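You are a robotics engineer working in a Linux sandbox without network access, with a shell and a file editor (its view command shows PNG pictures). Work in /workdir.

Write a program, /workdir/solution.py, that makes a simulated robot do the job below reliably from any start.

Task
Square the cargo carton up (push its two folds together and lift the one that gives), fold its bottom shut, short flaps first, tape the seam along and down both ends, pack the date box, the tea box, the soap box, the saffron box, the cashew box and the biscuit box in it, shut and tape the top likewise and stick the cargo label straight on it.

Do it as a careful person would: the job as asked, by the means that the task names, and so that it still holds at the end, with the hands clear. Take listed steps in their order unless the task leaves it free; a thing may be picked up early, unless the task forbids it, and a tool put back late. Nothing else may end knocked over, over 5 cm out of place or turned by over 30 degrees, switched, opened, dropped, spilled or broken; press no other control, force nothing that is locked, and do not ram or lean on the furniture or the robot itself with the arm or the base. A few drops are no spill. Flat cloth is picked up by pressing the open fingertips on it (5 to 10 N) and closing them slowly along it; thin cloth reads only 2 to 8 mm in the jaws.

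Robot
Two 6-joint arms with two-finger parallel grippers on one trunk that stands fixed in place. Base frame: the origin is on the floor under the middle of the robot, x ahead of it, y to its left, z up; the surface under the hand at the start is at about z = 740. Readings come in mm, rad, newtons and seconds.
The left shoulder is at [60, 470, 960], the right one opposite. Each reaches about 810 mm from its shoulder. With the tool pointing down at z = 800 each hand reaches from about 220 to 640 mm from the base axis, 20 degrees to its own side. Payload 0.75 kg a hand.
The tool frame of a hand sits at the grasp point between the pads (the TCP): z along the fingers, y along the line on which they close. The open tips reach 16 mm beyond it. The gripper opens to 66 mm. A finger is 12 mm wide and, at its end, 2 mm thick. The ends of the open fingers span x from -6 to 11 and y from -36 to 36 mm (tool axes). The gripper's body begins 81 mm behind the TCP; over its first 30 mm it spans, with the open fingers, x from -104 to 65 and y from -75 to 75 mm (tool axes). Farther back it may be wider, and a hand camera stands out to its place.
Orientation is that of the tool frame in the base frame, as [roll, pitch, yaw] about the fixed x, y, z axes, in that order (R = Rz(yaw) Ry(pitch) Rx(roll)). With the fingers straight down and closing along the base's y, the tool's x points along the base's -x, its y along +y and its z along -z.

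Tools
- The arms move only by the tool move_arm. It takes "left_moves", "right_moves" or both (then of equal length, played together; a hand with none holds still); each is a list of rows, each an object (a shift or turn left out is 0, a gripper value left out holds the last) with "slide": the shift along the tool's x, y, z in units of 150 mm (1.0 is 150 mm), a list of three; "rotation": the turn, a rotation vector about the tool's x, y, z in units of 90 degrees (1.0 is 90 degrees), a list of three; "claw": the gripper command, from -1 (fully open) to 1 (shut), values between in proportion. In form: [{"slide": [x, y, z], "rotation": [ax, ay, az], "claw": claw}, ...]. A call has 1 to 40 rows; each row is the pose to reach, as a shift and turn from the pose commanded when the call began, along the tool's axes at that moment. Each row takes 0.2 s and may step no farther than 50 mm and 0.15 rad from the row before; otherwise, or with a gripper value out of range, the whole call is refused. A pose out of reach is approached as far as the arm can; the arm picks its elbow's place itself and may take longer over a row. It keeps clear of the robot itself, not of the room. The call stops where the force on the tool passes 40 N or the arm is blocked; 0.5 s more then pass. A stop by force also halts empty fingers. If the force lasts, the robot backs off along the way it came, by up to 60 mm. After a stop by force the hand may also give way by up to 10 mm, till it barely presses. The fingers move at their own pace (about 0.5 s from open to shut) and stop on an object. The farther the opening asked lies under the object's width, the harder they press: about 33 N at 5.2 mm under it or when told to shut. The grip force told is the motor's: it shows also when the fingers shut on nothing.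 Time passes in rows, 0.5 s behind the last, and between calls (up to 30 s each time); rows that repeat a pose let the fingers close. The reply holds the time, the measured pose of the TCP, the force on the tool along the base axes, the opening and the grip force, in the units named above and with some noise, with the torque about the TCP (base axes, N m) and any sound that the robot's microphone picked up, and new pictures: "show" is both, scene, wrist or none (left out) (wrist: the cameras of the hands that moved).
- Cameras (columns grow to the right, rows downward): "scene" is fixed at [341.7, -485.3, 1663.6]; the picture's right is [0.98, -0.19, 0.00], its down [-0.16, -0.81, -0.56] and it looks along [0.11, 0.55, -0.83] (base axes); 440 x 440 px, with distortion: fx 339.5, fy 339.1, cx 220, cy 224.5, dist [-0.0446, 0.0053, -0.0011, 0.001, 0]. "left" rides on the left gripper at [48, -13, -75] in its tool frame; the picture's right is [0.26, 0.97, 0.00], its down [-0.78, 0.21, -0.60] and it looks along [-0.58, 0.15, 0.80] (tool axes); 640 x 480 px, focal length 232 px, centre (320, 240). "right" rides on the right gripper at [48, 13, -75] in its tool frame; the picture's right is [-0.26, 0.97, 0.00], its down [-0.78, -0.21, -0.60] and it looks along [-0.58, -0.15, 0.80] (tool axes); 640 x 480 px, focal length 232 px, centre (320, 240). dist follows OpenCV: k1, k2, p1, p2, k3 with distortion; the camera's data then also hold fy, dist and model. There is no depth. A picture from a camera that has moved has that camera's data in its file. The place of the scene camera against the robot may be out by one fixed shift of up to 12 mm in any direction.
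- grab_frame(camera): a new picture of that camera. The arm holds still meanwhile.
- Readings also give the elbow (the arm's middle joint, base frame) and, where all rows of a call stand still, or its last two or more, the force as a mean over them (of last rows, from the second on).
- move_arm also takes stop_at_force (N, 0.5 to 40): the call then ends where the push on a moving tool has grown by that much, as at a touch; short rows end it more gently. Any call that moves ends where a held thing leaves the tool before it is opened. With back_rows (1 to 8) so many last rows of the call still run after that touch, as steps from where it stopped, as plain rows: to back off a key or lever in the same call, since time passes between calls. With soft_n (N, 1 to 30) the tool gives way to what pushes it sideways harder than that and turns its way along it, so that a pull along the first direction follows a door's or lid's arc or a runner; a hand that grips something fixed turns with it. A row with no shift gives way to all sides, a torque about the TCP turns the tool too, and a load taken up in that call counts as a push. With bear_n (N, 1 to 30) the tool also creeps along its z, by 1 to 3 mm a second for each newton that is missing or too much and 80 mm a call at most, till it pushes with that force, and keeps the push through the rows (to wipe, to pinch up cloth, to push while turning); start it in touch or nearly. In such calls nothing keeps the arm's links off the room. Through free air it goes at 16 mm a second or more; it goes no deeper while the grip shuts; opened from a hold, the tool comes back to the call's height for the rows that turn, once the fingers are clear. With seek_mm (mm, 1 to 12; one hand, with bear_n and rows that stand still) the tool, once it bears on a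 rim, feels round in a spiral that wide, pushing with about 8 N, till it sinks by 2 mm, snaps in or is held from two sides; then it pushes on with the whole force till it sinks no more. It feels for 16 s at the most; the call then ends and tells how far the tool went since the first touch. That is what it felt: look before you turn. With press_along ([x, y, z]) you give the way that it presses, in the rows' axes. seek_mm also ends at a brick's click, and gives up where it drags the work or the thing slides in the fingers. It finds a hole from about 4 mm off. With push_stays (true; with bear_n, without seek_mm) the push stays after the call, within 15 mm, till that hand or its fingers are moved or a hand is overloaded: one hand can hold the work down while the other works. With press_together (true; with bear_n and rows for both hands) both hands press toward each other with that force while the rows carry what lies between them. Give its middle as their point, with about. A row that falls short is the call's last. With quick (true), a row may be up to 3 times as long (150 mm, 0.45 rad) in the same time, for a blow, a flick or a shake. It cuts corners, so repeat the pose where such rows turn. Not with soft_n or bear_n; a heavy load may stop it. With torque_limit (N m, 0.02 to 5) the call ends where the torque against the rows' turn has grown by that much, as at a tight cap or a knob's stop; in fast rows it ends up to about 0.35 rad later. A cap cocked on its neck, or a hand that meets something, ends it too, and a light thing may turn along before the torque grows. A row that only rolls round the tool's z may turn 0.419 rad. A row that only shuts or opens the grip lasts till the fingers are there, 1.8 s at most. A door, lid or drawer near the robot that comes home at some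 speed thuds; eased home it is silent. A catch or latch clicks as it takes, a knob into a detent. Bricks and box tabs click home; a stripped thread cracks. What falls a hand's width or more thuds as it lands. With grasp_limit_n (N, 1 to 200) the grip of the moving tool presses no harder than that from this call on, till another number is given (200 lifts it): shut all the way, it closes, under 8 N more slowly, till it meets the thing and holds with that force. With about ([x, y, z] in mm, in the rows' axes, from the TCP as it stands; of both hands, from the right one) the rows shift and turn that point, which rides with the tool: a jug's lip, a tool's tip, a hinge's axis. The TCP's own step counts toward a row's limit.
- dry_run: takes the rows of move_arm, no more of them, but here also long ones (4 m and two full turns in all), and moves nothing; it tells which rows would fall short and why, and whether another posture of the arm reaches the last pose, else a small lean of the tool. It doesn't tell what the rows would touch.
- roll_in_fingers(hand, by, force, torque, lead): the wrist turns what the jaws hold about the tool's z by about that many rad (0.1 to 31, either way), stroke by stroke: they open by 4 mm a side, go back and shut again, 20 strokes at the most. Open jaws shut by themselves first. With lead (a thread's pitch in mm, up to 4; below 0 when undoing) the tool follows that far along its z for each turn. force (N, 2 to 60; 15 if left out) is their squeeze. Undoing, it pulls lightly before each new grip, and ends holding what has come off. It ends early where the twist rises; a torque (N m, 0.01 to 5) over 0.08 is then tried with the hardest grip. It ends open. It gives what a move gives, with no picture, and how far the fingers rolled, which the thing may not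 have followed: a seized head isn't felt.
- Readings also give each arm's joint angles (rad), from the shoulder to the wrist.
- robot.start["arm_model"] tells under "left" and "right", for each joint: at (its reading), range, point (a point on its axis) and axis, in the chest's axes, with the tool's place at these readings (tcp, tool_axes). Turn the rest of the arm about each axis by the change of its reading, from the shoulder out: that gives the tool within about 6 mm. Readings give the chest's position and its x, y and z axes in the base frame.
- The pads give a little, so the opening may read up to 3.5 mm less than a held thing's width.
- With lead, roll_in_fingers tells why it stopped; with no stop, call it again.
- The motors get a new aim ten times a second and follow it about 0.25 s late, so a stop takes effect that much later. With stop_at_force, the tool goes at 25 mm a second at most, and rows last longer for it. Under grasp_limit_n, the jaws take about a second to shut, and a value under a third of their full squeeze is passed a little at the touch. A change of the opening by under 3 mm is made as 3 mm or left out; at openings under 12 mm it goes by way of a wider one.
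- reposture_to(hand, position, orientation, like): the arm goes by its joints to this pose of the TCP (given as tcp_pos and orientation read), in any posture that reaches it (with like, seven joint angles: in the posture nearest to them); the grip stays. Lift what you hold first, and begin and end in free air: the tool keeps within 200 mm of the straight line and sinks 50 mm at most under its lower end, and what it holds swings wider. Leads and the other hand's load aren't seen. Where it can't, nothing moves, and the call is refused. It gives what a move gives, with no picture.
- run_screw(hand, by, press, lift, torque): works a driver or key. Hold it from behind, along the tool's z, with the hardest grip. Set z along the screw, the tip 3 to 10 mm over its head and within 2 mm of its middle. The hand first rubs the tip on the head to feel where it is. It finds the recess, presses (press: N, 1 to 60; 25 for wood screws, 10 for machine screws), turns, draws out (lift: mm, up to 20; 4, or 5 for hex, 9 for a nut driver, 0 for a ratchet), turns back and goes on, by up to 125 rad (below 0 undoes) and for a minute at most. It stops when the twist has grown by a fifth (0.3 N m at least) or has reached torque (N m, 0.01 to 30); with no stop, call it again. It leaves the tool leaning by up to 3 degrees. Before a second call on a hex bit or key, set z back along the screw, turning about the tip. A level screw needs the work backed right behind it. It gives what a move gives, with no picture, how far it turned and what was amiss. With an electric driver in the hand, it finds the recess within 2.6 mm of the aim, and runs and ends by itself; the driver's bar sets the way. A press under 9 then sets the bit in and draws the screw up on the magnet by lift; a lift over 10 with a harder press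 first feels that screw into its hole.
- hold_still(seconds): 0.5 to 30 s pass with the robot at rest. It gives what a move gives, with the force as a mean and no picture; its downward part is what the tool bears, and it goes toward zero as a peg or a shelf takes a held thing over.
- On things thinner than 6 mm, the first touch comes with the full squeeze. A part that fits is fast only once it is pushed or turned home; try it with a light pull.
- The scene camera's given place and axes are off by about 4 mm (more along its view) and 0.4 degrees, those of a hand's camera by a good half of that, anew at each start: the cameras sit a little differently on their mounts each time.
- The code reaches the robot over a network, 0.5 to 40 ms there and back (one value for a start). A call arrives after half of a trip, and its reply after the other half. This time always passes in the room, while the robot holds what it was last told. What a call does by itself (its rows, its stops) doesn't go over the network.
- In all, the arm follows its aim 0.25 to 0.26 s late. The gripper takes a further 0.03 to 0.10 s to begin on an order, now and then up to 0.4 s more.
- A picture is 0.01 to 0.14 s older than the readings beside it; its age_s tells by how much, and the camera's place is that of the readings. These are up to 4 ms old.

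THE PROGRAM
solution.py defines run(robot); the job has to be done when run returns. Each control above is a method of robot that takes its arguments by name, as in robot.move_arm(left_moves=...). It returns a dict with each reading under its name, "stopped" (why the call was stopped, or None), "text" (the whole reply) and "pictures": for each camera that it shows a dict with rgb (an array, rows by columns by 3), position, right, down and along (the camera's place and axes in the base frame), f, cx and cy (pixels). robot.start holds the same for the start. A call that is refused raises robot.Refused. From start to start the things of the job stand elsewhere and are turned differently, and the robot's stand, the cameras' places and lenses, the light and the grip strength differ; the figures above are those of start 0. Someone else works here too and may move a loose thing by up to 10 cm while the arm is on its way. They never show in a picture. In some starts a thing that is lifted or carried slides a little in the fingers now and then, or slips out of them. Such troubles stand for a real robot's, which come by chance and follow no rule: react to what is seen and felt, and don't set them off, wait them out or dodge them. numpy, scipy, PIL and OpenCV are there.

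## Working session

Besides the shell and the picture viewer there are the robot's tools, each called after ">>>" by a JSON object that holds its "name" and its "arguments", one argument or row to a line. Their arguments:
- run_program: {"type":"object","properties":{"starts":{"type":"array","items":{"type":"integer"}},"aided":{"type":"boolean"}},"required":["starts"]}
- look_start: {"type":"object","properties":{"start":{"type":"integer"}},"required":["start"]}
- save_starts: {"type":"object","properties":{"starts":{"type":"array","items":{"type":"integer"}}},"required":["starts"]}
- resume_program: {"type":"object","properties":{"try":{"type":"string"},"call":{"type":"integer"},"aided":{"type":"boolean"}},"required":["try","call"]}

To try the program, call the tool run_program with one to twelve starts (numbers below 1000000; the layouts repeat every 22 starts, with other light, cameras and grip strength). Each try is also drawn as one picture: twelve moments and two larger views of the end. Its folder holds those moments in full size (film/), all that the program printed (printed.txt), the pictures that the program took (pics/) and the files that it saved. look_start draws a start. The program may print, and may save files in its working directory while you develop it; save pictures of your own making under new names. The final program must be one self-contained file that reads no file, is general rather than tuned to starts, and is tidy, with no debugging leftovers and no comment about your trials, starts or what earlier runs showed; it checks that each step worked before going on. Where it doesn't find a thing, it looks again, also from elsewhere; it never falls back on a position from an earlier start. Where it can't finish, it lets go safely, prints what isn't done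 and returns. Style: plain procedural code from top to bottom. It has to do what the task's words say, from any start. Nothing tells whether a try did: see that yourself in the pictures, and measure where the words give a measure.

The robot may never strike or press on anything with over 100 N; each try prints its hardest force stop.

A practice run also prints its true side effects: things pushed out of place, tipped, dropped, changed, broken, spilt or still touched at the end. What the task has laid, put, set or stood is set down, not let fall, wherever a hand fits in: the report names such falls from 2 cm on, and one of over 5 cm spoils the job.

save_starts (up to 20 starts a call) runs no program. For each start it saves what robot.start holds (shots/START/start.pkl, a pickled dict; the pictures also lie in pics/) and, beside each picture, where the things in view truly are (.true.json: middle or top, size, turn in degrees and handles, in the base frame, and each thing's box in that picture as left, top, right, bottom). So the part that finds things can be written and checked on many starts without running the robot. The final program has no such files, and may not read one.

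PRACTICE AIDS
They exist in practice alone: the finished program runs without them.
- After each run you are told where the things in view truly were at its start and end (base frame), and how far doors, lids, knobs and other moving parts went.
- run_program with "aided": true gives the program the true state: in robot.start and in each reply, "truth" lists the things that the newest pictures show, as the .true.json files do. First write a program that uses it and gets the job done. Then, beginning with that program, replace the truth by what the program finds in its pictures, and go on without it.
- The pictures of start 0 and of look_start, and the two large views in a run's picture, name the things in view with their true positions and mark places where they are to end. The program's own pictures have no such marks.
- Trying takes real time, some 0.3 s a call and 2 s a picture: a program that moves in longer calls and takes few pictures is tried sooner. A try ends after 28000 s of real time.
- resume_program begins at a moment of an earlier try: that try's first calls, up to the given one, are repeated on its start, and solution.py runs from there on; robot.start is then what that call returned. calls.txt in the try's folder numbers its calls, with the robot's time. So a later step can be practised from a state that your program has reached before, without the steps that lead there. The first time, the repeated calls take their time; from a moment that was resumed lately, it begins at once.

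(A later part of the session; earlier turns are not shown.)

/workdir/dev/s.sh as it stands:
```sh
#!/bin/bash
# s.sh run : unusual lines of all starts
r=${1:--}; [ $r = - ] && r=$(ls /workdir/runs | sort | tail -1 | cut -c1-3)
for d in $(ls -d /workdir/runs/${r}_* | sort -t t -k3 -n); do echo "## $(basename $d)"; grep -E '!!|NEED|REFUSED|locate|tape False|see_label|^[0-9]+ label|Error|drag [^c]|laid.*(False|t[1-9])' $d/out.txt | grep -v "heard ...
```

>>> {"name": "run_program", "arguments": {
  "starts": [158,164,165,166,167,168,169,170,171,172,173,176],
  "aided": true
}}

```text
start 158: the program ran to its end; ended at 1461 s after 658 calls; force stops 1, the hardest at 43 N; side effects: none; picture: runs/108_start158/film.png
truly, at the start (base frame, mm): cargo carton middle [420.0, 135.0, 742.0], turned -90.0 degrees; date box middle [324.0, 538.0, 758.0], turned -164.0 degrees; cargo carton inside top [375.0, 135.0, 828.0], turned -90.0 degrees; tea box middle [292.0, 448.0, 760.0], turned 0.0 degrees; soap box middle [536.0, 332.0, 755.0], turned 65.0 degrees; saffron box middle [446.0, 390.0, 751.0], turned 57.0 degrees; cashew box middle [449.0, 533.0, 759.0], turned -35.0 degrees; biscuit box middle [617.0, 482.0, 757.0], turned -31.0 degrees; cargo label middle [320.0, -265.0, 815.0], turned -90.0 degrees; cargo carton back bottom flap middle [326.0, -35.0, 752.0], turned to 0.0 degrees (shut 90.0, open 0.0); cargo carton back wall middle [420.0, -35.0, 752.0], turned to 178.0 degrees (shut 90.0, open 0.0); cargo carton front bottom flap middle [326.0, 135.0, 742.0], turned to 0.0 degrees (shut 90.0, open 0.0); cargo carton left bottom flap middle [330.0, 170.0, 749.0], turned to 0.0 degrees (shut 90.0, open 0.0); cargo carton left wall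 middle [420.0, 170.0, 749.0], turned to 2.0 degrees (shut 90.0, open 0.0); cargo carton back top flap middle [514.0, -35.0, 752.0], turned to 0.0 degrees (shut 90.0, open 0.0); label feeder middle [346.0, -265.0, 777.0], turned -90.0 degrees
truly, at the end (base frame, mm): cargo carton middle [452.0, 31.0, 792.0], turned -32.0 degrees; cargo label middle [376.0, -72.0, 845.0], turned 57.0 degrees; label feeder middle [346.0, -265.0, 777.0], turned -90.0 degrees; red tape gun middle [574.0, -368.0, 769.0], turned 81.0 degrees; cargo carton back wall middle [361.0, -117.0, 792.0], turned to 90.5 degrees (shut 90.0, open 0.0); cargo carton back top flap middle [384.0, -80.0, 843.0], turned to 90.3 degrees (shut 90.0, open 0.0); cargo carton right top flap middle [473.0, -85.0, 839.0], turned to 90.0 degrees (shut 90.0, open 0.0)
truly, parts that move: cargo carton back bottom flap turns from 90 (shut) to 0 (open) degrees: 0 at the start, -2.6 to 90.3 on the way, 90 at the end; cargo carton back wall turns from 90 (shut) to 0 (open) degrees: 178 at the start, 45 to 178 on the way, 90.5 at the end; cargo carton front bottom flap turns from 90 (shut) to 0 (open) degrees: 0 at the start, -1.4 to 90.3 on the way, 90 at the end; cargo carton left bottom flap turns from 90 (shut) to 0 (open) degrees: 0 at the start, 0 to 111.7 on the way, 89.7 at the end; cargo carton left wall turns from 90 (shut) to 0 (open) degrees: 2 at the start, 2 to 108.2 on the way, 89.5 at the end; cargo carton back top flap turns from 90 (shut) to 0 (open) degrees: 0 at the start, -3.4 to 90.3 on the way, 90.3 at the end; cargo carton left top flap turns from 90 (shut) to 0 (open) degrees: 0 at the start, 0 to 114.4 on the way, 90 at the end; cargo carton front top flap turns from 90 (shut) to 0 (open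) degrees: 0 at the start, -0.1 to 90.3 on the way, 90.2 at the end
Taping is broken off, as the tape gun slipped.
The carton is packed, taped and labelled.

start 164: the program ran to its end; ended at 1241 s after 497 calls; force stops 0; side effects: none; picture: runs/108_start164/film.png
truly, at the start (base frame, mm): cargo carton middle [464.0, 135.0, 742.0], turned -80.0 degrees; date box middle [304.0, 358.0, 758.0], turned 167.0 degrees; cargo carton inside top [420.0, 128.0, 828.0], turned -80.0 degrees; tea box middle [302.0, 529.0, 760.0], turned 18.0 degrees; soap box middle [516.0, 559.0, 755.0], turned 137.0 degrees; saffron box middle [488.0, 325.0, 751.0], turned -160.0 degrees; cashew box middle [672.0, 368.0, 759.0], turned -86.0 degrees; biscuit box middle [462.0, 410.0, 757.0], turned -14.0 degrees; cargo label middle [356.0, -259.0, 815.0], turned -108.0 degrees; cargo carton front bottom flap middle [372.0, 119.0, 742.0], turned to 0.0 degrees (shut 90.0, open 0.0); cargo carton left bottom flap middle [370.0, 155.0, 749.0], turned to 0.0 degrees (shut 90.0, open 0.0); cargo carton back bottom flap middle [400.0, -48.0, 752.0], turned to 0.0 degrees (shut 90.0, open 0.0); cargo carton left wall middle [459.0, 170.0, 749.0], turned to 2.0 degrees (shut 90.0, open 0.0); cargo carton back wall middle [492.0, -33.0, 752.0], turned to 178.0 degrees (shut 90.0, open 0.0); cargo carton front top flap middle [557.0, 151.0, 742.0], turned to 0.0 degrees (shut 90.0, open 0.0); cargo carton left top flap middle [547.0, 185.0, 749.0], turned to 0.0 degrees (shut 90.0, open 0.0)
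truly, at the end (base frame, mm): cargo carton middle [454.0, 33.0, 792.0], turned -32.0 degrees; cargo label middle [383.0, -78.0, 845.0], turned 59.0 degrees; label feeder middle [381.0, -267.0, 777.0], turned -108.0 degrees; cargo carton back wall middle [364.0, -116.0, 792.0], turned to 90.6 degrees (shut 90.0, open 0.0); red tape gun middle [603.0, -385.0, 769.0], turned 101.0 degrees; cargo carton back top flap middle [387.0, -79.0, 843.0], turned to 90.3 degrees (shut 90.0, open 0.0); cargo carton right top flap middle [476.0, -83.0, 839.0], turned to 90.0 degrees (shut 90.0, open 0.0); cargo carton right wall middle [513.0, -105.0, 792.0], turned to 89.4 degrees (shut 90.0, open 0.0)
truly, parts that move: cargo carton front bottom flap turns from 90 (shut) to 0 (open) degrees: 0 at the start, -1.5 to 90.3 on the way, 90 at the end; cargo carton left bottom flap turns from 90 (shut) to 0 (open) degrees: 0 at the start, 0 to 113.3 on the way, 89.7 at the end; cargo carton back bottom flap turns from 90 (shut) to 0 (open) degrees: 0 at the start, -2.7 to 90.3 on the way, 90 at the end; cargo carton left wall turns from 90 (shut) to 0 (open) degrees: 2 at the start, 2 to 108 on the way, 89.4 at the end; cargo carton back wall turns from 90 (shut) to 0 (open) degrees: 178 at the start, 45 to 178 on the way, 90.6 at the end; cargo carton front top flap turns from 90 (shut) to 0 (open) degrees: 0 at the start, -2.9 to 90.3 on the way, 90.2 at the end; cargo carton left top flap turns from 90 (shut) to 0 (open) degrees: 0 at the start, 0 to 112.7 on the way, 90 at the end; cargo carton back top flap turns from 90 (shut) to 0 (open) degrees: 0 at the start, -2.2 to 90.3 on the way, 90.3 at the end
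The carton is packed, taped and labelled.

start 165: the program ran to its end; ended at 1129 s after 482 calls; force stops 0; side effects: none; picture: runs/108_start165/film.png
truly, at the start (base frame, mm): cargo carton middle [311.0, 112.0, 742.0], turned -89.0 degrees; date box middle [289.0, 347.0, 758.0], turned -81.0 degrees; cargo carton inside top [266.0, 112.0, 828.0], turned -89.0 degrees; tea box middle [246.0, 534.0, 760.0], turned -135.0 degrees; soap box middle [415.0, 323.0, 755.0], turned -93.0 degrees; saffron box middle [369.0, 468.0, 751.0], turned -90.0 degrees; cashew box middle [502.0, 335.0, 759.0], turned 113.0 degrees; biscuit box middle [506.0, 547.0, 757.0], turned 141.0 degrees; cargo label middle [298.0, -289.0, 815.0], turned -72.0 degrees; cargo carton back wall middle [312.0, -58.0, 752.0], turned to 178.0 degrees (shut 90.0, open 0.0); cargo carton back bottom flap middle [218.0, -59.0, 752.0], turned to 0.0 degrees (shut 90.0, open 0.0); cargo carton front bottom flap middle [217.0, 111.0, 742.0], turned to 0.0 degrees (shut 90.0, open 0.0); cargo carton back top flap middle [406.0, -57.0, 752.0], turned to 0.0 degrees (shut 90.0, open 0.0); cargo carton left wall middle [310.0, 147.0, 749.0], turned to 2.0 degrees (shut 90.0, open 0.0); cargo carton left bottom flap middle [220.0, 147.0, 749.0], turned to 0.0 degrees (shut 90.0, open 0.0); cargo carton front top flap middle [405.0, 113.0, 742.0], turned to 0.0 degrees (shut 90.0, open 0.0)
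truly, at the end (base frame, mm): cargo label middle [376.0, -81.0, 845.0], turned 58.0 degrees; label feeder middle [323.0, -281.0, 777.0], turned -72.0 degrees; cargo carton back wall middle [359.0, -120.0, 792.0], turned to 90.5 degrees (shut 90.0, open 0.0); cargo carton back top flap middle [382.0, -84.0, 843.0], turned to 90.3 degrees (shut 90.0, open 0.0); red tape gun middle [612.0, -381.0, 769.0], turned 69.0 degrees; cargo carton right top flap middle [471.0, -90.0, 839.0], turned to 90.0 degrees (shut 90.0, open 0.0); cargo carton right wall middle [508.0, -113.0, 792.0], turned to 89.5 degrees (shut 90.0, open 0.0)
truly, parts that move: cargo carton back wall turns from 90 (shut) to 0 (open) degrees: 178 at the start, 45 to 178 on the way, 90.5 at the end; cargo carton back bottom flap turns from 90 (shut) to 0 (open) degrees: 0 at the start, -2.6 to 90.3 on the way, 90 at the end; cargo carton front bottom flap turns from 90 (shut) to 0 (open) degrees: 0 at the start, -1.5 to 90.3 on the way, 90 at the end; cargo carton back top flap turns from 90 (shut) to 0 (open) degrees: 0 at the start, -1.5 to 90.3 on the way, 90.3 at the end; cargo carton left wall turns from 90 (shut) to 0 (open) degrees: 2 at the start, 2 to 107.3 on the way, 89.5 at the end; cargo carton left bottom flap turns from 90 (shut) to 0 (open) degrees: 0 at the start, 0 to 114.4 on the way, 89.7 at the end; cargo carton front top flap turns from 90 (shut) to 0 (open) degrees: 0 at the start, 0 to 90.3 on the way, 90.2 at the end; cargo carton left top flap turns from 90 (shut) to 0 (open) degrees: 0 at the start, 0 to 112.8 on the way, 90 at the end
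The carton is packed, taped and labelled.

start 166: the program ran to its end; ended at 1172 s after 503 calls; force stops 0; side effects: none; picture: runs/108_start166/film.png
truly, at the start (base frame, mm): cargo carton middle [376.0, 77.0, 742.0], turned -76.0 degrees; date box middle [337.0, 309.0, 758.0], turned -19.0 degrees; cargo carton inside top [333.0, 66.0, 828.0], turned -76.0 degrees; tea box middle [338.0, 442.0, 760.0], turned -9.0 degrees; soap box middle [392.0, 540.0, 755.0], turned -132.0 degrees; saffron box middle [554.0, 480.0, 751.0], turned -97.0 degrees; cashew box middle [465.0, 319.0, 759.0], turned -86.0 degrees; biscuit box middle [613.0, 360.0, 757.0], turned 22.0 degrees; cargo label middle [321.0, -319.0, 815.0], turned -60.0 degrees; cargo carton front bottom flap middle [285.0, 54.0, 742.0], turned to 0.0 degrees (shut 90.0, open 0.0); cargo carton left bottom flap middle [280.0, 89.0, 749.0], turned to 0.0 degrees (shut 90.0, open 0.0); cargo carton back bottom flap middle [327.0, -111.0, 752.0], turned to 0.0 degrees (shut 90.0, open 0.0); cargo carton left wall middle [367.0, 111.0, 749.0], turned to 2.0 degrees (shut 90.0, open 0.0); cargo carton back wall middle [418.0, -88.0, 752.0], turned to 178.0 degrees (shut 90.0, open 0.0); cargo carton front top flap middle [467.0, 100.0, 742.0], turned to 0.0 degrees (shut 90.0, open 0.0); cargo carton left top flap middle [454.0, 133.0, 749.0], turned to 0.0 degrees (shut 90.0, open 0.0)
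truly, at the end (base frame, mm): cargo carton middle [457.0, 29.0, 792.0], turned -33.0 degrees; cargo label middle [382.0, -81.0, 845.0], turned 57.0 degrees; label feeder middle [343.0, -306.0, 777.0], turned -60.0 degrees; red tape gun middle [557.0, -410.0, 769.0], turned 104.0 degrees; cargo carton back wall middle [364.0, -118.0, 792.0], turned to 90.6 degrees (shut 90.0, open 0.0); cargo carton back top flap middle [387.0, -82.0, 843.0], turned to 90.3 degrees (shut 90.0, open 0.0); cargo carton right top flap middle [476.0, -88.0, 839.0], turned to 90.0 degrees (shut 90.0, open 0.0); cargo carton right wall middle [512.0, -111.0, 792.0], turned to 89.4 degrees (shut 90.0, open 0.0)
truly, parts that move: cargo carton front bottom flap turns from 90 (shut) to 0 (open) degrees: 0 at the start, -1.5 to 90.3 on the way, 90 at the end; cargo carton left bottom flap turns from 90 (shut) to 0 (open) degrees: 0 at the start, 0 to 113.1 on the way, 89.7 at the end; cargo carton back bottom flap turns from 90 (shut) to 0 (open) degrees: 0 at the start, -2.4 to 90.3 on the way, 90 at the end; cargo carton left wall turns from 90 (shut) to 0 (open) degrees: 2 at the start, 2 to 106.2 on the way, 89.4 at the end; cargo carton back wall turns from 90 (shut) to 0 (open) degrees: 178 at the start, 45 to 178 on the way, 90.6 at the end; cargo carton front top flap turns from 90 (shut) to 0 (open) degrees: 0 at the start, 0 to 90.3 on the way, 90.2 at the end; cargo carton left top flap turns from 90 (shut) to 0 (open) degrees: 0 at the start, 0 to 113.5 on the way, 90 at the end; cargo carton back top flap turns from 90 (shut) to 0 (open) degrees: 0 at the start, -2.2 to 90.3 on the way, 90.3 at the end
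The carton is packed, taped and labelled.

start 167: the program ran to its end; ended at 1080 s after 484 calls; force stops 0; side effects: none; picture: runs/108_start167/film.png
truly, at the start (base frame, mm): cargo carton middle [470.0, 135.0, 742.0], turned -90.0 degrees; date box middle [479.0, 538.0, 758.0], turned 166.0 degrees; cargo carton inside top [425.0, 135.0, 828.0], turned -90.0 degrees; tea box middle [357.0, 393.0, 760.0], turned 179.0 degrees; soap box middle [395.0, 310.0, 755.0], turned -21.0 degrees; saffron box middle [651.0, 513.0, 751.0], turned -160.0 degrees; cashew box middle [545.0, 437.0, 759.0], turned -111.0 degrees; biscuit box middle [653.0, 427.0, 757.0], turned 173.0 degrees; cargo label middle [370.0, -265.0, 815.0], turned -90.0 degrees; cargo carton back bottom flap middle [376.0, -35.0, 752.0], turned to 0.0 degrees (shut 90.0, open 0.0); cargo carton front bottom flap middle [376.0, 135.0, 742.0], turned to 0.0 degrees (shut 90.0, open 0.0); cargo carton back wall middle [470.0, -35.0, 752.0], turned to 178.0 degrees (shut 90.0, open 0.0); cargo carton left bottom flap middle [380.0, 170.0, 749.0], turned to 0.0 degrees (shut 90.0, open 0.0); cargo carton left wall middle [470.0, 170.0, 749.0], turned to 2.0 degrees (shut 90.0, open 0.0); label feeder middle [396.0, -265.0, 777.0], turned -90.0 degrees; cargo carton back top flap middle [564.0, -35.0, 752.0], turned to 0.0 degrees (shut 90.0, open 0.0)
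truly, at the end (base frame, mm): cargo carton middle [452.0, 30.0, 792.0], turned -33.0 degrees; cargo label middle [381.0, -77.0, 845.0], turned 58.0 degrees; label feeder middle [395.0, -265.0, 777.0], turned -90.0 degrees; cargo carton back wall middle [359.0, -117.0, 792.0], turned to 90.5 degrees (shut 90.0, open 0.0); cargo carton back top flap middle [383.0, -80.0, 843.0], turned to 90.2 degrees (shut 90.0, open 0.0); red tape gun middle [622.0, -371.0, 769.0], turned 80.0 degrees; cargo carton right top flap middle [472.0, -86.0, 839.0], turned to 90.0 degrees (shut 90.0, open 0.0)
truly, parts that move: cargo carton back bottom flap turns from 90 (shut) to 0 (open) degrees: 0 at the start, -2.5 to 90.3 on the way, 90 at the end; cargo carton front bottom flap turns from 90 (shut) to 0 (open) degrees: 0 at the start, -1.5 to 90.3 on the way, 90 at the end; cargo carton back wall turns from 90 (shut) to 0 (open) degrees: 178 at the start, 45 to 178 on the way, 90.5 at the end; cargo carton left bottom flap turns from 90 (shut) to 0 (open) degrees: 0 at the start, 0 to 114.1 on the way, 89.7 at the end; cargo carton left wall turns from 90 (shut) to 0 (open) degrees: 2 at the start, 2 to 109.2 on the way, 89.5 at the end; cargo carton back top flap turns from 90 (shut) to 0 (open) degrees: 0 at the start, -2.4 to 90.3 on the way, 90.2 at the end; cargo carton left top flap turns from 90 (shut) to 0 (open) degrees: 0 at the start, 0 to 112.9 on the way, 90 at the end; cargo carton front top flap turns from 90 (shut) to 0 (open) degrees: 0 at the start, 0 to 90.3 on the way, 90.2 at the end
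The carton is packed, taped and labelled.

start 168: the program ran to its end; ended at 1087 s after 476 calls; force stops 0; side effects: none; picture: runs/108_start168/film.png
truly, at the start (base frame, mm): cargo carton middle [513.0, 170.0, 742.0], turned -89.0 degrees; date box middle [296.0, 331.0, 758.0], turned 13.0 degrees; cargo carton inside top [468.0, 170.0, 828.0], turned -89.0 degrees; tea box middle [477.0, 539.0, 760.0], turned -108.0 degrees; soap box middle [312.0, 448.0, 755.0], turned 37.0 degrees; saffron box middle [417.0, 385.0, 751.0], turned -177.0 degrees; cashew box middle [555.0, 346.0, 759.0], turned 10.0 degrees; biscuit box middle [633.0, 425.0, 757.0], turned 176.0 degrees; cargo label middle [312.0, -309.0, 815.0], turned -67.0 degrees; cargo carton back bottom flap middle [421.0, -1.0, 752.0], turned to 0.0 degrees (shut 90.0, open 0.0); cargo carton left bottom flap middle [423.0, 205.0, 749.0], turned to 0.0 degrees (shut 90.0, open 0.0); cargo carton front bottom flap middle [419.0, 169.0, 742.0], turned to 0.0 degrees (shut 90.0, open 0.0); cargo carton back wall middle [515.0, 1.0, 752.0], turned to 178.0 degrees (shut 90.0, open 0.0); cargo carton left wall middle [513.0, 206.0, 749.0], turned to 2.0 degrees (shut 90.0, open 0.0); label feeder middle [336.0, -298.0, 777.0], turned -67.0 degrees; cargo carton back top flap middle [609.0, 2.0, 752.0], turned to 0.0 degrees (shut 90.0, open 0.0)
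truly, at the end (base frame, mm): cargo carton middle [449.0, 35.0, 792.0], turned -31.0 degrees; cargo label middle [382.0, -77.0, 845.0], turned 59.0 degrees; label feeder middle [336.0, -298.0, 777.0], turned -67.0 degrees; red tape gun middle [535.0, -323.0, 769.0], turned 74.0 degrees; cargo carton back wall middle [359.0, -114.0, 792.0], turned to 90.4 degrees (shut 90.0, open 0.0); cargo carton back top flap middle [382.0, -77.0, 843.0], turned to 90.2 degrees (shut 90.0, open 0.0); cargo carton right top flap middle [471.0, -80.0, 839.0], turned to 90.0 degrees (shut 90.0, open 0.0)
truly, parts that move: cargo carton back bottom flap turns from 90 (shut) to 0 (open) degrees: 0 at the start, -2.6 to 90.3 on the way, 90 at the end; cargo carton left bottom flap turns from 90 (shut) to 0 (open) degrees: 0 at the start, 0 to 112.7 on the way, 89.7 at the end; cargo carton front bottom flap turns from 90 (shut) to 0 (open) degrees: 0 at the start, -1.5 to 90.3 on the way, 90 at the end; cargo carton back wall turns from 90 (shut) to 0 (open) degrees: 178 at the start, 45 to 178 on the way, 90.4 at the end; cargo carton left wall turns from 90 (shut) to 0 (open) degrees: 2 at the start, 2 to 110.9 on the way, 89.6 at the end; cargo carton back top flap turns from 90 (shut) to 0 (open) degrees: 0 at the start, -1.5 to 90.3 on the way, 90.2 at the end; cargo carton left top flap turns from 90 (shut) to 0 (open) degrees: 0 at the start, 0 to 113.2 on the way, 90 at the end; cargo carton front top flap turns from 90 (shut) to 0 (open) degrees: 0 at the start, -0.8 to 90.3 on the way, 90.2 at the end
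The carton is packed, taped and labelled.

start 169: the program ran to its end; ended at 1090 s after 479 calls; force stops 0; side effects: none; picture: runs/108_start169/film.png
truly, at the start (base frame, mm): cargo carton middle [370.0, 135.0, 742.0], turned -90.0 degrees; date box middle [543.0, 393.0, 758.0], turned -116.0 degrees; cargo carton inside top [325.0, 135.0, 828.0], turned -90.0 degrees; tea box middle [430.0, 392.0, 760.0], turned 12.0 degrees; soap box middle [392.0, 303.0, 755.0], turned -179.0 degrees; saffron box middle [273.0, 359.0, 751.0], turned 15.0 degrees; cashew box middle [484.0, 522.0, 759.0], turned -122.0 degrees; biscuit box middle [263.0, 542.0, 757.0], turned -77.0 degrees; cargo label middle [270.0, -265.0, 815.0], turned -90.0 degrees; cargo carton back bottom flap middle [276.0, -35.0, 752.0], turned to 0.0 degrees (shut 90.0, open 0.0); cargo carton front bottom flap middle [276.0, 135.0, 742.0], turned to 0.0 degrees (shut 90.0, open 0.0); cargo carton back wall middle [370.0, -35.0, 752.0], turned to 178.0 degrees (shut 90.0, open 0.0); cargo carton left bottom flap middle [280.0, 170.0, 749.0], turned to 0.0 degrees (shut 90.0, open 0.0); cargo carton left wall middle [370.0, 170.0, 749.0], turned to 2.0 degrees (shut 90.0, open 0.0); cargo carton back top flap middle [464.0, -35.0, 752.0], turned to 0.0 degrees (shut 90.0, open 0.0); cargo carton front top flap middle [464.0, 135.0, 742.0], turned to 0.0 degrees (shut 90.0, open 0.0)
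truly, at the end (base frame, mm): cargo carton middle [452.0, 24.0, 792.0], turned -34.0 degrees; cargo label middle [381.0, -84.0, 845.0], turned 56.0 degrees; label feeder middle [296.0, -265.0, 777.0], turned -90.0 degrees; red tape gun middle [519.0, -373.0, 769.0], turned 79.0 degrees; cargo carton back wall middle [356.0, -121.0, 792.0], turned to 90.5 degrees (shut 90.0, open 0.0); cargo carton back top flap middle [380.0, -85.0, 843.0], turned to 90.2 degrees (shut 90.0, open 0.0); cargo carton right top flap middle [469.0, -93.0, 839.0], turned to 90.0 degrees (shut 90.0, open 0.0); cargo carton right wall middle [505.0, -117.0, 792.0], turned to 89.5 degrees (shut 90.0, open 0.0)
truly, parts that move: cargo carton back bottom flap turns from 90 (shut) to 0 (open) degrees: 0 at the start, -2.7 to 90.3 on the way, 90 at the end; cargo carton front bottom flap turns from 90 (shut) to 0 (open) degrees: 0 at the start, -1.5 to 90.3 on the way, 90 at the end; cargo carton back wall turns from 90 (shut) to 0 (open) degrees: 178 at the start, 45 to 178 on the way, 90.5 at the end; cargo carton left bottom flap turns from 90 (shut) to 0 (open) degrees: 0 at the start, 0 to 112 on the way, 89.7 at the end; cargo carton left wall turns from 90 (shut) to 0 (open) degrees: 2 at the start, 2 to 108.2 on the way, 89.5 at the end; cargo carton back top flap turns from 90 (shut) to 0 (open) degrees: 0 at the start, -1.8 to 90.3 on the way, 90.2 at the end; cargo carton front top flap turns from 90 (shut) to 0 (open) degrees: 0 at the start, 0 to 90.3 on the way, 90.2 at the end; cargo carton left top flap turns from 90 (shut) to 0 (open) degrees: 0 at the start, 0 to 113.1 on the way, 90 at the end
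The carton is packed, taped and labelled.

start 170: the program ran to its end; ended at 1093 s after 496 calls; force stops 0; side effects: none; picture: runs/108_start170/film.png
truly, at the start (base frame, mm): cargo carton middle [379.0, 94.0, 742.0], turned -62.0 degrees; date box middle [321.0, 297.0, 758.0], turned -12.0 degrees; cargo carton inside top [340.0, 73.0, 828.0], turned -62.0 degrees; tea box middle [330.0, 413.0, 760.0], turned -136.0 degrees; soap box middle [448.0, 299.0, 755.0], turned 9.0 degrees; saffron box middle [430.0, 470.0, 751.0], turned -7.0 degrees; cashew box middle [532.0, 422.0, 759.0], turned -59.0 degrees; biscuit box middle [701.0, 401.0, 757.0], turned -116.0 degrees; cargo label middle [303.0, -315.0, 815.0], turned -76.0 degrees; cargo carton left bottom flap middle [283.0, 82.0, 749.0], turned to 0.0 degrees (shut 90.0, open 0.0); cargo carton front bottom flap middle [296.0, 50.0, 742.0], turned to 0.0 degrees (shut 90.0, open 0.0); cargo carton left wall middle [362.0, 125.0, 749.0], turned to 2.0 degrees (shut 90.0, open 0.0); cargo carton back bottom flap middle [377.0, -100.0, 752.0], turned to 0.0 degrees (shut 90.0, open 0.0); cargo carton back wall middle [460.0, -55.0, 752.0], turned to 178.0 degrees (shut 90.0, open 0.0); cargo carton right bottom flap middle [397.0, -129.0, 745.0], turned to -0.0 degrees (shut 90.0, open 0.0); cargo carton left top flap middle [441.0, 168.0, 749.0], turned to 0.0 degrees (shut 90.0, open 0.0)
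truly, at the end (base frame, mm): cargo label middle [372.0, -79.0, 845.0], turned 56.0 degrees; label feeder middle [328.0, -309.0, 777.0], turned -76.0 degrees; red tape gun middle [535.0, -389.0, 769.0], turned 70.0 degrees; cargo carton back wall middle [345.0, -117.0, 792.0], turned to 90.5 degrees (shut 90.0, open 0.0); cargo carton back top flap middle [369.0, -81.0, 843.0], turned to 90.2 degrees (shut 90.0, open 0.0); cargo carton right top flap middle [458.0, -88.0, 839.0], turned to 90.0 degrees (shut 90.0, open 0.0); cargo carton right wall middle [494.0, -111.0, 792.0], turned to 89.5 degrees (shut 90.0, open 0.0)
truly, parts that move: cargo carton left bottom flap turns from 90 (shut) to 0 (open) degrees: 0 at the start, 0 to 114.6 on the way, 89.7 at the end; cargo carton front bottom flap turns from 90 (shut) to 0 (open) degrees: 0 at the start, -1.5 to 90.3 on the way, 90 at the end; cargo carton left wall turns from 90 (shut) to 0 (open) degrees: 2 at the start, 2 to 135 on the way, 89.5 at the end; cargo carton back bottom flap turns from 90 (shut) to 0 (open) degrees: 0 at the start, -2.5 to 90.3 on the way, 90 at the end; cargo carton back wall turns from 90 (shut) to 0 (open) degrees: 178 at the start, 45 to 178 on the way, 90.5 at the end; cargo carton right bottom flap turns from 90 (shut) to 0 (open) degrees: -0 at the start, -0 to 111.6 on the way, 89.7 at the end; cargo carton left top flap turns from 90 (shut) to 0 (open) degrees: 0 at the start, 0 to 112.9 on the way, 90 at the end; cargo carton front top flap turns from 90 (shut) to 0 (open) degrees: 0 at the start, 0 to 90.3 on the way, 90.2 at the end
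The carton is packed, taped and labelled.

start 171: the program ran to its end; ended at 1104 s after 489 calls; force stops 0; side effects: none; picture: runs/108_start171/film.png
truly, at the start (base frame, mm): cargo carton middle [470.0, 135.0, 742.0], turned -90.0 degrees; date box middle [499.0, 539.0, 758.0], turned 81.0 degrees; cargo carton inside top [425.0, 135.0, 828.0], turned -90.0 degrees; tea box middle [314.0, 501.0, 760.0], turned -101.0 degrees; soap box middle [408.0, 320.0, 755.0], turned 5.0 degrees; saffron box middle [636.0, 523.0, 751.0], turned 153.0 degrees; cashew box middle [503.0, 422.0, 759.0], turned 122.0 degrees; biscuit box middle [656.0, 339.0, 757.0], turned -107.0 degrees; cargo label middle [370.0, -265.0, 815.0], turned -90.0 degrees; cargo carton back bottom flap middle [376.0, -35.0, 752.0], turned to 0.0 degrees (shut 90.0, open 0.0); cargo carton front bottom flap middle [376.0, 135.0, 742.0], turned to 0.0 degrees (shut 90.0, open 0.0); cargo carton left bottom flap middle [380.0, 170.0, 749.0], turned to 0.0 degrees (shut 90.0, open 0.0); cargo carton back wall middle [470.0, -35.0, 752.0], turned to 178.0 degrees (shut 90.0, open 0.0); cargo carton left wall middle [470.0, 170.0, 749.0], turned to 2.0 degrees (shut 90.0, open 0.0); cargo carton back top flap middle [564.0, -35.0, 752.0], turned to 0.0 degrees (shut 90.0, open 0.0); cargo carton front top flap middle [564.0, 135.0, 742.0], turned to 0.0 degrees (shut 90.0, open 0.0)
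truly, at the end (base frame, mm): cargo carton middle [448.0, 31.0, 792.0], turned -32.0 degrees; cargo label middle [376.0, -74.0, 845.0], turned 58.0 degrees; label feeder middle [396.0, -265.0, 777.0], turned -90.0 degrees; cargo carton back wall middle [356.0, -116.0, 792.0], turned to 90.5 degrees (shut 90.0, open 0.0); cargo carton back top flap middle [379.0, -79.0, 843.0], turned to 90.2 degrees (shut 90.0, open 0.0); red tape gun middle [626.0, -374.0, 769.0], turned 79.0 degrees; cargo carton right top flap middle [468.0, -85.0, 839.0], turned to 90.0 degrees (shut 90.0, open 0.0)
truly, parts that move: cargo carton back bottom flap turns from 90 (shut) to 0 (open) degrees: 0 at the start, -2.7 to 90.3 on the way, 90 at the end; cargo carton front bottom flap turns from 90 (shut) to 0 (open) degrees: 0 at the start, -1.5 to 90.3 on the way, 90 at the end; cargo carton left bottom flap turns from 90 (shut) to 0 (open) degrees: 0 at the start, 0 to 108.8 on the way, 89.7 at the end; cargo carton back wall turns from 90 (shut) to 0 (open) degrees: 178 at the start, 45 to 178 on the way, 90.5 at the end; cargo carton left wall turns from 90 (shut) to 0 (open) degrees: 2 at the start, 2 to 135 on the way, 89.5 at the end; cargo carton back top flap turns from 90 (shut) to 0 (open) degrees: 0 at the start, -1.8 to 90.3 on the way, 90.2 at the end; cargo carton front top flap turns from 90 (shut) to 0 (open) degrees: 0 at the start, -1 to 90.3 on the way, 90.2 at the end; cargo carton left top flap turns from 90 (shut) to 0 (open) degrees: 0 at the start, 0 to 103.5 on the way, 90 at the end
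The carton is packed, taped and labelled.

start 172: the program ran to its end; ended at 1157 s after 485 calls; force stops 0; side effects: none; picture: runs/108_start172/film.png
truly, at the start (base frame, mm): cargo carton middle [383.0, 102.0, 742.0], turned -86.0 degrees; date box middle [331.0, 334.0, 758.0], turned 96.0 degrees; cargo carton inside top [339.0, 99.0, 828.0], turned -86.0 degrees; tea box middle [611.0, 442.0, 760.0], turned 66.0 degrees; soap box middle [308.0, 450.0, 755.0], turned -153.0 degrees; saffron box middle [509.0, 341.0, 751.0], turned -74.0 degrees; cashew box middle [619.0, 306.0, 759.0], turned 99.0 degrees; biscuit box middle [453.0, 475.0, 757.0], turned -20.0 degrees; cargo label middle [292.0, -286.0, 815.0], turned -101.0 degrees; cargo carton back bottom flap middle [300.0, -74.0, 752.0], turned to 0.0 degrees (shut 90.0, open 0.0); cargo carton back wall middle [394.0, -68.0, 752.0], turned to 178.0 degrees (shut 90.0, open 0.0); cargo carton front bottom flap middle [289.0, 96.0, 742.0], turned to 0.0 degrees (shut 90.0, open 0.0); cargo carton left bottom flap middle [291.0, 131.0, 749.0], turned to 0.0 degrees (shut 90.0, open 0.0); cargo carton left wall middle [381.0, 137.0, 749.0], turned to 2.0 degrees (shut 90.0, open 0.0); cargo carton back top flap middle [488.0, -62.0, 752.0], turned to 0.0 degrees (shut 90.0, open 0.0); cargo carton front top flap middle [477.0, 108.0, 742.0], turned to 0.0 degrees (shut 90.0, open 0.0)
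truly, at the end (base frame, mm): cargo carton middle [459.0, 28.0, 792.0], turned -33.0 degrees; cargo label middle [390.0, -79.0, 845.0], turned 57.0 degrees; label feeder middle [318.0, -291.0, 777.0], turned -101.0 degrees; red tape gun middle [525.0, -394.0, 769.0], turned 89.0 degrees; cargo carton back wall middle [366.0, -118.0, 792.0], turned to 90.5 degrees (shut 90.0, open 0.0); cargo carton back top flap middle [389.0, -82.0, 843.0], turned to 90.2 degrees (shut 90.0, open 0.0); cargo carton right top flap middle [478.0, -88.0, 839.0], turned to 90.0 degrees (shut 90.0, open 0.0); cargo carton right wall middle [514.0, -112.0, 792.0], turned to 89.5 degrees (shut 90.0, open 0.0)
truly, parts that move: cargo carton back bottom flap turns from 90 (shut) to 0 (open) degrees: 0 at the start, -2.5 to 90.3 on the way, 90 at the end; cargo carton back wall turns from 90 (shut) to 0 (open) degrees: 178 at the start, 45 to 178 on the way, 90.5 at the end; cargo carton front bottom flap turns from 90 (shut) to 0 (open) degrees: 0 at the start, -1.5 to 90.3 on the way, 90 at the end; cargo carton left bottom flap turns from 90 (shut) to 0 (open) degrees: 0 at the start, 0 to 111.5 on the way, 89.7 at the end; cargo carton left wall turns from 90 (shut) to 0 (open) degrees: 2 at the start, 2 to 108.8 on the way, 89.5 at the end; cargo carton back top flap turns from 90 (shut) to 0 (open) degrees: 0 at the start, -1.4 to 90.3 on the way, 90.2 at the end; cargo carton front top flap turns from 90 (shut) to 0 (open) degrees: 0 at the start, -0.4 to 90.3 on the way, 90.2 at the end; cargo carton left top flap turns from 90 (shut) to 0 (open) degrees: 0 at the start, 0 to 110.9 on the way, 90 at the end
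The carton is packed, taped and labelled.

start 173: the program ran to its end; ended at 1128 s after 494 calls; force stops 0; side effects: none; picture: runs/108_start173/film.png
truly, at the start (base frame, mm): cargo carton middle [431.0, 49.0, 742.0], turned -86.0 degrees; date box middle [582.0, 430.0, 758.0], turned 165.0 degrees; cargo carton inside top [387.0, 46.0, 828.0], turned -86.0 degrees; tea box middle [388.0, 330.0, 760.0], turned 153.0 degrees; soap box middle [521.0, 283.0, 755.0], turned -1.0 degrees; saffron box middle [428.0, 425.0, 751.0], turned 74.0 degrees; cashew box middle [697.0, 258.0, 759.0], turned 9.0 degrees; biscuit box middle [639.0, 337.0, 757.0], turned 15.0 degrees; cargo label middle [377.0, -334.0, 815.0], turned -95.0 degrees; cargo carton back bottom flap middle [350.0, -127.0, 752.0], turned to 0.0 degrees (shut 90.0, open 0.0); cargo carton front bottom flap middle [338.0, 42.0, 742.0], turned to 0.0 degrees (shut 90.0, open 0.0); cargo carton left bottom flap middle [339.0, 78.0, 749.0], turned to 0.0 degrees (shut 90.0, open 0.0); cargo carton right bottom flap middle [357.0, -162.0, 745.0], turned to -0.0 degrees (shut 90.0, open 0.0); cargo carton back wall middle [444.0, -120.0, 752.0], turned to 178.0 degrees (shut 90.0, open 0.0); cargo carton left wall middle [429.0, 84.0, 749.0], turned to 2.0 degrees (shut 90.0, open 0.0); cargo carton right wall middle [446.0, -155.0, 745.0], turned to 2.0 degrees (shut 90.0, open 0.0)
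truly, at the end (base frame, mm): cargo label middle [378.0, -84.0, 845.0], turned 55.0 degrees; label feeder middle [403.0, -336.0, 777.0], turned -95.0 degrees; cargo carton back wall middle [357.0, -122.0, 792.0], turned to 90.5 degrees (shut 90.0, open 0.0); cargo carton back top flap middle [381.0, -86.0, 843.0], turned to 90.3 degrees (shut 90.0, open 0.0); cargo carton right top flap middle [470.0, -93.0, 839.0], turned to 90.0 degrees (shut 90.0, open 0.0); red tape gun middle [637.0, -452.0, 769.0], turned 82.0 degrees; cargo carton right wall middle [506.0, -116.0, 792.0], turned to 89.5 degrees (shut 90.0, open 0.0)
truly, parts that move: cargo carton back bottom flap turns from 90 (shut) to 0 (open) degrees: 0 at the start, -2.5 to 90.3 on the way, 90 at the end; cargo carton front bottom flap turns from 90 (shut) to 0 (open) degrees: 0 at the start, -1.5 to 90.3 on the way, 90 at the end; cargo carton left bottom flap turns from 90 (shut) to 0 (open) degrees: 0 at the start, 0 to 111.8 on the way, 89.7 at the end; cargo carton right bottom flap turns from 90 (shut) to 0 (open) degrees: -0 at the start, -0 to 111 on the way, 89.7 at the end; cargo carton back wall turns from 90 (shut) to 0 (open) degrees: 178 at the start, 45 to 178 on the way, 90.5 at the end; cargo carton left wall turns from 90 (shut) to 0 (open) degrees: 2 at the start, 2 to 105.6 on the way, 89.5 at the end; cargo carton right wall turns from 90 (shut) to 0 (open) degrees: 2 at the start, 2 to 135 on the way, 89.5 at the end; cargo carton left top flap turns from 90 (shut) to 0 (open) degrees: 0 at the start, 0 to 111.5 on the way, 90 at the end
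The carton is packed, taped and labelled.

start 176: the program ran to its end; ended at 1150 s after 521 calls; force stops 0; side effects: none; picture: runs/108_start176/film.png
truly, at the start (base frame, mm): cargo carton middle [427.0, 107.0, 742.0], turned -73.0 degrees; date box middle [347.0, 339.0, 758.0], turned -76.0 degrees; cargo carton inside top [385.0, 94.0, 828.0], turned -73.0 degrees; tea box middle [352.0, 494.0, 760.0], turned -90.0 degrees; soap box middle [657.0, 161.0, 755.0], turned 98.0 degrees; saffron box middle [480.0, 331.0, 751.0], turned -47.0 degrees; cashew box middle [605.0, 279.0, 759.0], turned 175.0 degrees; biscuit box middle [533.0, 547.0, 757.0], turned 87.0 degrees; cargo label middle [360.0, -310.0, 815.0], turned -65.0 degrees; cargo carton front bottom flap middle [338.0, 80.0, 742.0], turned to 0.0 degrees (shut 90.0, open 0.0); cargo carton back bottom flap middle [387.0, -83.0, 752.0], turned to 0.0 degrees (shut 90.0, open 0.0); cargo carton left bottom flap middle [331.0, 115.0, 749.0], turned to 0.0 degrees (shut 90.0, open 0.0); cargo carton back wall middle [477.0, -55.0, 752.0], turned to 178.0 degrees (shut 90.0, open 0.0); cargo carton left wall middle [417.0, 141.0, 749.0], turned to 2.0 degrees (shut 90.0, open 0.0); cargo carton left top flap middle [503.0, 167.0, 749.0], turned to 0.0 degrees (shut 90.0, open 0.0); cargo carton front top flap middle [517.0, 135.0, 742.0], turned to 0.0 degrees (shut 90.0, open 0.0)
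truly, at the end (base frame, mm): cargo label middle [377.0, -79.0, 845.0], turned 59.0 degrees; label feeder middle [383.0, -299.0, 777.0], turned -65.0 degrees; cargo carton back wall middle [354.0, -116.0, 792.0], turned to 90.6 degrees (shut 90.0, open 0.0); cargo carton back top flap middle [376.0, -79.0, 843.0], turned to 90.2 degrees (shut 90.0, open 0.0); cargo carton right top flap middle [465.0, -83.0, 839.0], turned to 90.0 degrees (shut 90.0, open 0.0); cargo carton right wall middle [502.0, -105.0, 792.0], turned to 89.4 degrees (shut 90.0, open 0.0)
truly, parts that move: cargo carton front bottom flap turns from 90 (shut) to 0 (open) degrees: 0 at the start, -1.5 to 90.3 on the way, 90 at the end; cargo carton back bottom flap turns from 90 (shut) to 0 (open) degrees: 0 at the start, -2.5 to 90.3 on the way, 90 at the end; cargo carton left bottom flap turns from 90 (shut) to 0 (open) degrees: 0 at the start, 0 to 112.5 on the way, 89.7 at the end; cargo carton back wall turns from 90 (shut) to 0 (open) degrees: 178 at the start, 45 to 178 on the way, 90.6 at the end; cargo carton left wall turns from 90 (shut) to 0 (open) degrees: 2 at the start, 2 to 107.1 on the way, 89.4 at the end; cargo carton left top flap turns from 90 (shut) to 0 (open) degrees: 0 at the start, 0 to 113.9 on the way, 90 at the end; cargo carton front top flap turns from 90 (shut) to 0 (open) degrees: 0 at the start, -0.3 to 90.3 on the way, 90.2 at the end; cargo carton back top flap turns from 90 (shut) to 0 (open) degrees: 0 at the start, -6.7 to 90.3 on the way, 90.2 at the end
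The carton is packed, taped and labelled.
```

```bash
cd /workdir; dev/s.sh 108 200 | head -60
```

```text
## 108_start158
144 locate gun lie 0 [ 567.6 -339.6   80.3] off 3 err [0.6 2.4 0.3] calls 2
192 locate gun lie 0 [ 567.4 -337.7   82.4] off 3 err [0.2 2.5 0.4] calls 2
252 locate tea lie 0 [280.3 528.9   0.9] off 83 err [-1.5  1.6  0.9] calls 0
261 !! lay_box/lay_box/travel:481 stopped in row 10 (left hand): LEFT heard: thud
263 laid tea False [0 0 0 0] [391.  19. -70.] y44 t19
290 locate tea lie 1 [397.9 404.9 -52.6] off inf err [-2.9  1.5 -3.6] calls 27
320 locate tea lie 0 [420.6 395.6 -37.3] off inf err [19.8 -7.7 11.7] calls 27
350 locate tea lie 0 [423.3 398.9 -35.3] off 5 err [22.5 -4.5 13.7] calls 27
353 !! pack/take_box:1815 stopped in row 3 (left hand): the force on the tool passed its limit at 43 N (the readings are from after the stop) 
363 locate tea lie 1 [409.2 423.1 -36.9] off inf err [0.4 2.8 1.1] calls 2
382 laid tea True [ 0 55  0  0] [ 55. -39. -72.] y0 t90
404 locate saffron lie 0 [481.4 429.   43.6] off 56 err [-1.4  3.6  1.6] calls 0
529 NEED tape_seam/lay_tape/need:2087 the tape gun slipped
533 !! tape_seam/put_gun_down/travel:481 stopped in row 18 (right hand): LEFT 
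539 locate gun lie 2 [ 571.  -349.5   76. ] off inf err [0.6 1.8 1. ] calls 2
557 tape False [0.0, 0.1, 0.0, 0.0, 0.0, 0.03, 0.04, 0.0, 0.0]
557 drag gun [ 571.  -349.5   76. ] [ 653.4 -370.1   76. ]
568 locate gun lie 0 [ 690.9 -385.1   58.4] off inf err [0.1 1.2 0.4] calls 2
634 see_label [ 1.1 -4.6 -0. ] 0.94 cargo label [380.0, -77.0, 906.0] y57 t52 (0 ago)
656 label [ 6. 41.  0.] y-1.3 0 [844.0, 845.0] 0.95
## 108_start164
130 drag gun [ 583.8 -358.1   99.6] [ 563.8 -358.1   99.6]
139 locate gun lie 0 [ 575.9 -358.8   94.2] off 13 err [-6.2  2.9  0.2] calls 0
144 locate gun lie 0 [ 575.3 -359.2   94.1] off 1 err [-6.9  2.5  0.1] calls 2
192 locate gun lie 0 [ 520.5 -360.2   99.6] off 3 err [-7.3  3.4 -0.4] calls 2
396 locate gun lie 0 [ 520.5 -360.7   99.6] off 1 err [-7.2  2.9 -0.4] calls 2
444 locate gun lie 0 [ 522.  -356.7  100.9] off 3 err [-6.9  3.  -0.1] calls 2
464 see_label [-0.5  1.7 -0.1] 0.95 cargo label [387.0, -78.0, 902.0] y58 t51 (0 ago)
486 label [-1. 45.  0.] y0.4 0 [844.0, 845.0] 0.95
486 drag gun [ 522.  -356.7  100.9] [ 582.9 -358.9  100.9]
495 locate gun lie 0 [ 580.4 -358.   100.7] off 3 err [-6.9  2.6 -0.3] calls 0
## 108_start165
191 locate gun lie 0 [ 613.8 -347.1   68.1] off 8 err [0.3 1.4 0.1] calls 0
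439 locate gun lie 0 [ 614.3 -347.2   68.8] off 8 err [ 0.3  2.1 -0.2] calls 0
458 see_label [-0.3 -1.1 -0.6] 0.94 cargo label [378.0, -84.0, 904.0] y57 t51 (0 ago)
480 label [ 7. 45.  0.] y0.9 0 [844.0, 845.0] 0.95
## 108_start166
51 locate gun lie 0 [ 529.5 -385.6  102.5] off inf err [-7.9  2.5 -0.5] calls 0
52 locate tea lie 0 [342.3 439.5 170.2] off inf err [ 7.1  3.9 -0.8] calls 0
52 locate soap lie 0 [397.  537.3  48.5] off inf err [7.8 3.7 0.5] calls 0
52 locate saffron lie 0 [560.2 474.5  81.4] off inf err [ 8.9  0.9 -1.6] calls 0
52 locate cashew lie 0 [469.2 315.3  94.3] off inf err [6.9 2.7 0.3] calls 0
147 locate gun lie 0 [ 529.2 -386.7  102.7] off 1 err [-7.9  1.6 -0.3] calls 2
195 locate gun lie 0 [ 527.4 -383.7  102.6] off 4 err [-7.7  1.6 -0.4] calls 2
234 !! lay_box/lay_box/travel:481 stopped in row 5 (left hand): LEFT heard: thud
236 laid date False [0 0 1 1] [276.  59. -87.] y60 t0
238 locate date lie 0 [357.2 292.2 145.8] off 37 err [ 3.9  4.6 -1.2] calls 2
260 locate tea lie 0 [342.6 439.7 170.4] off 0 err [ 7.3  4.2 -0.6] calls 0
279 locate soap lie 0 [398.6 536.9  47.4] off 2 err [ 9.3  3.3 -0.6] calls 0
298 locate saffron lie 0 [560.2 474.   82.6] off 1 err [ 9.   0.5 -0.4] calls 0
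412 locate gun lie 0 [ 527.7 -383.5  102.7] off 0 err [-7.4  1.8 -0.3] calls 2
459 locate gun lie 0 [ 529.8 -385.8  103.4] off 1 err [-8.8  1.2 -0.6] calls 2
478 see_label [-2.8  2.4  0.2] 0.84 cargo label [383.0, -75.0, 900.0] y56 t52 (0 ago)
501 label [-0. 44.  0.] y1.1 0 [844.0, 845.0] 0.95
## 108_start167
321 locate biscuit lie 0 [643.4 430.6 172.7] off 6 err [-8.7  2.7 -0.3] calls 0
461 see_label [ -1.3 -11.5  -0.3] 0.95 cargo label [391.0, -82.0, 913.0] y57 t51 (0 ago)
482 label [ 1. 42.  0.] y0.2 0 [844.0, 845.0] 0.95
## 108_start168
```

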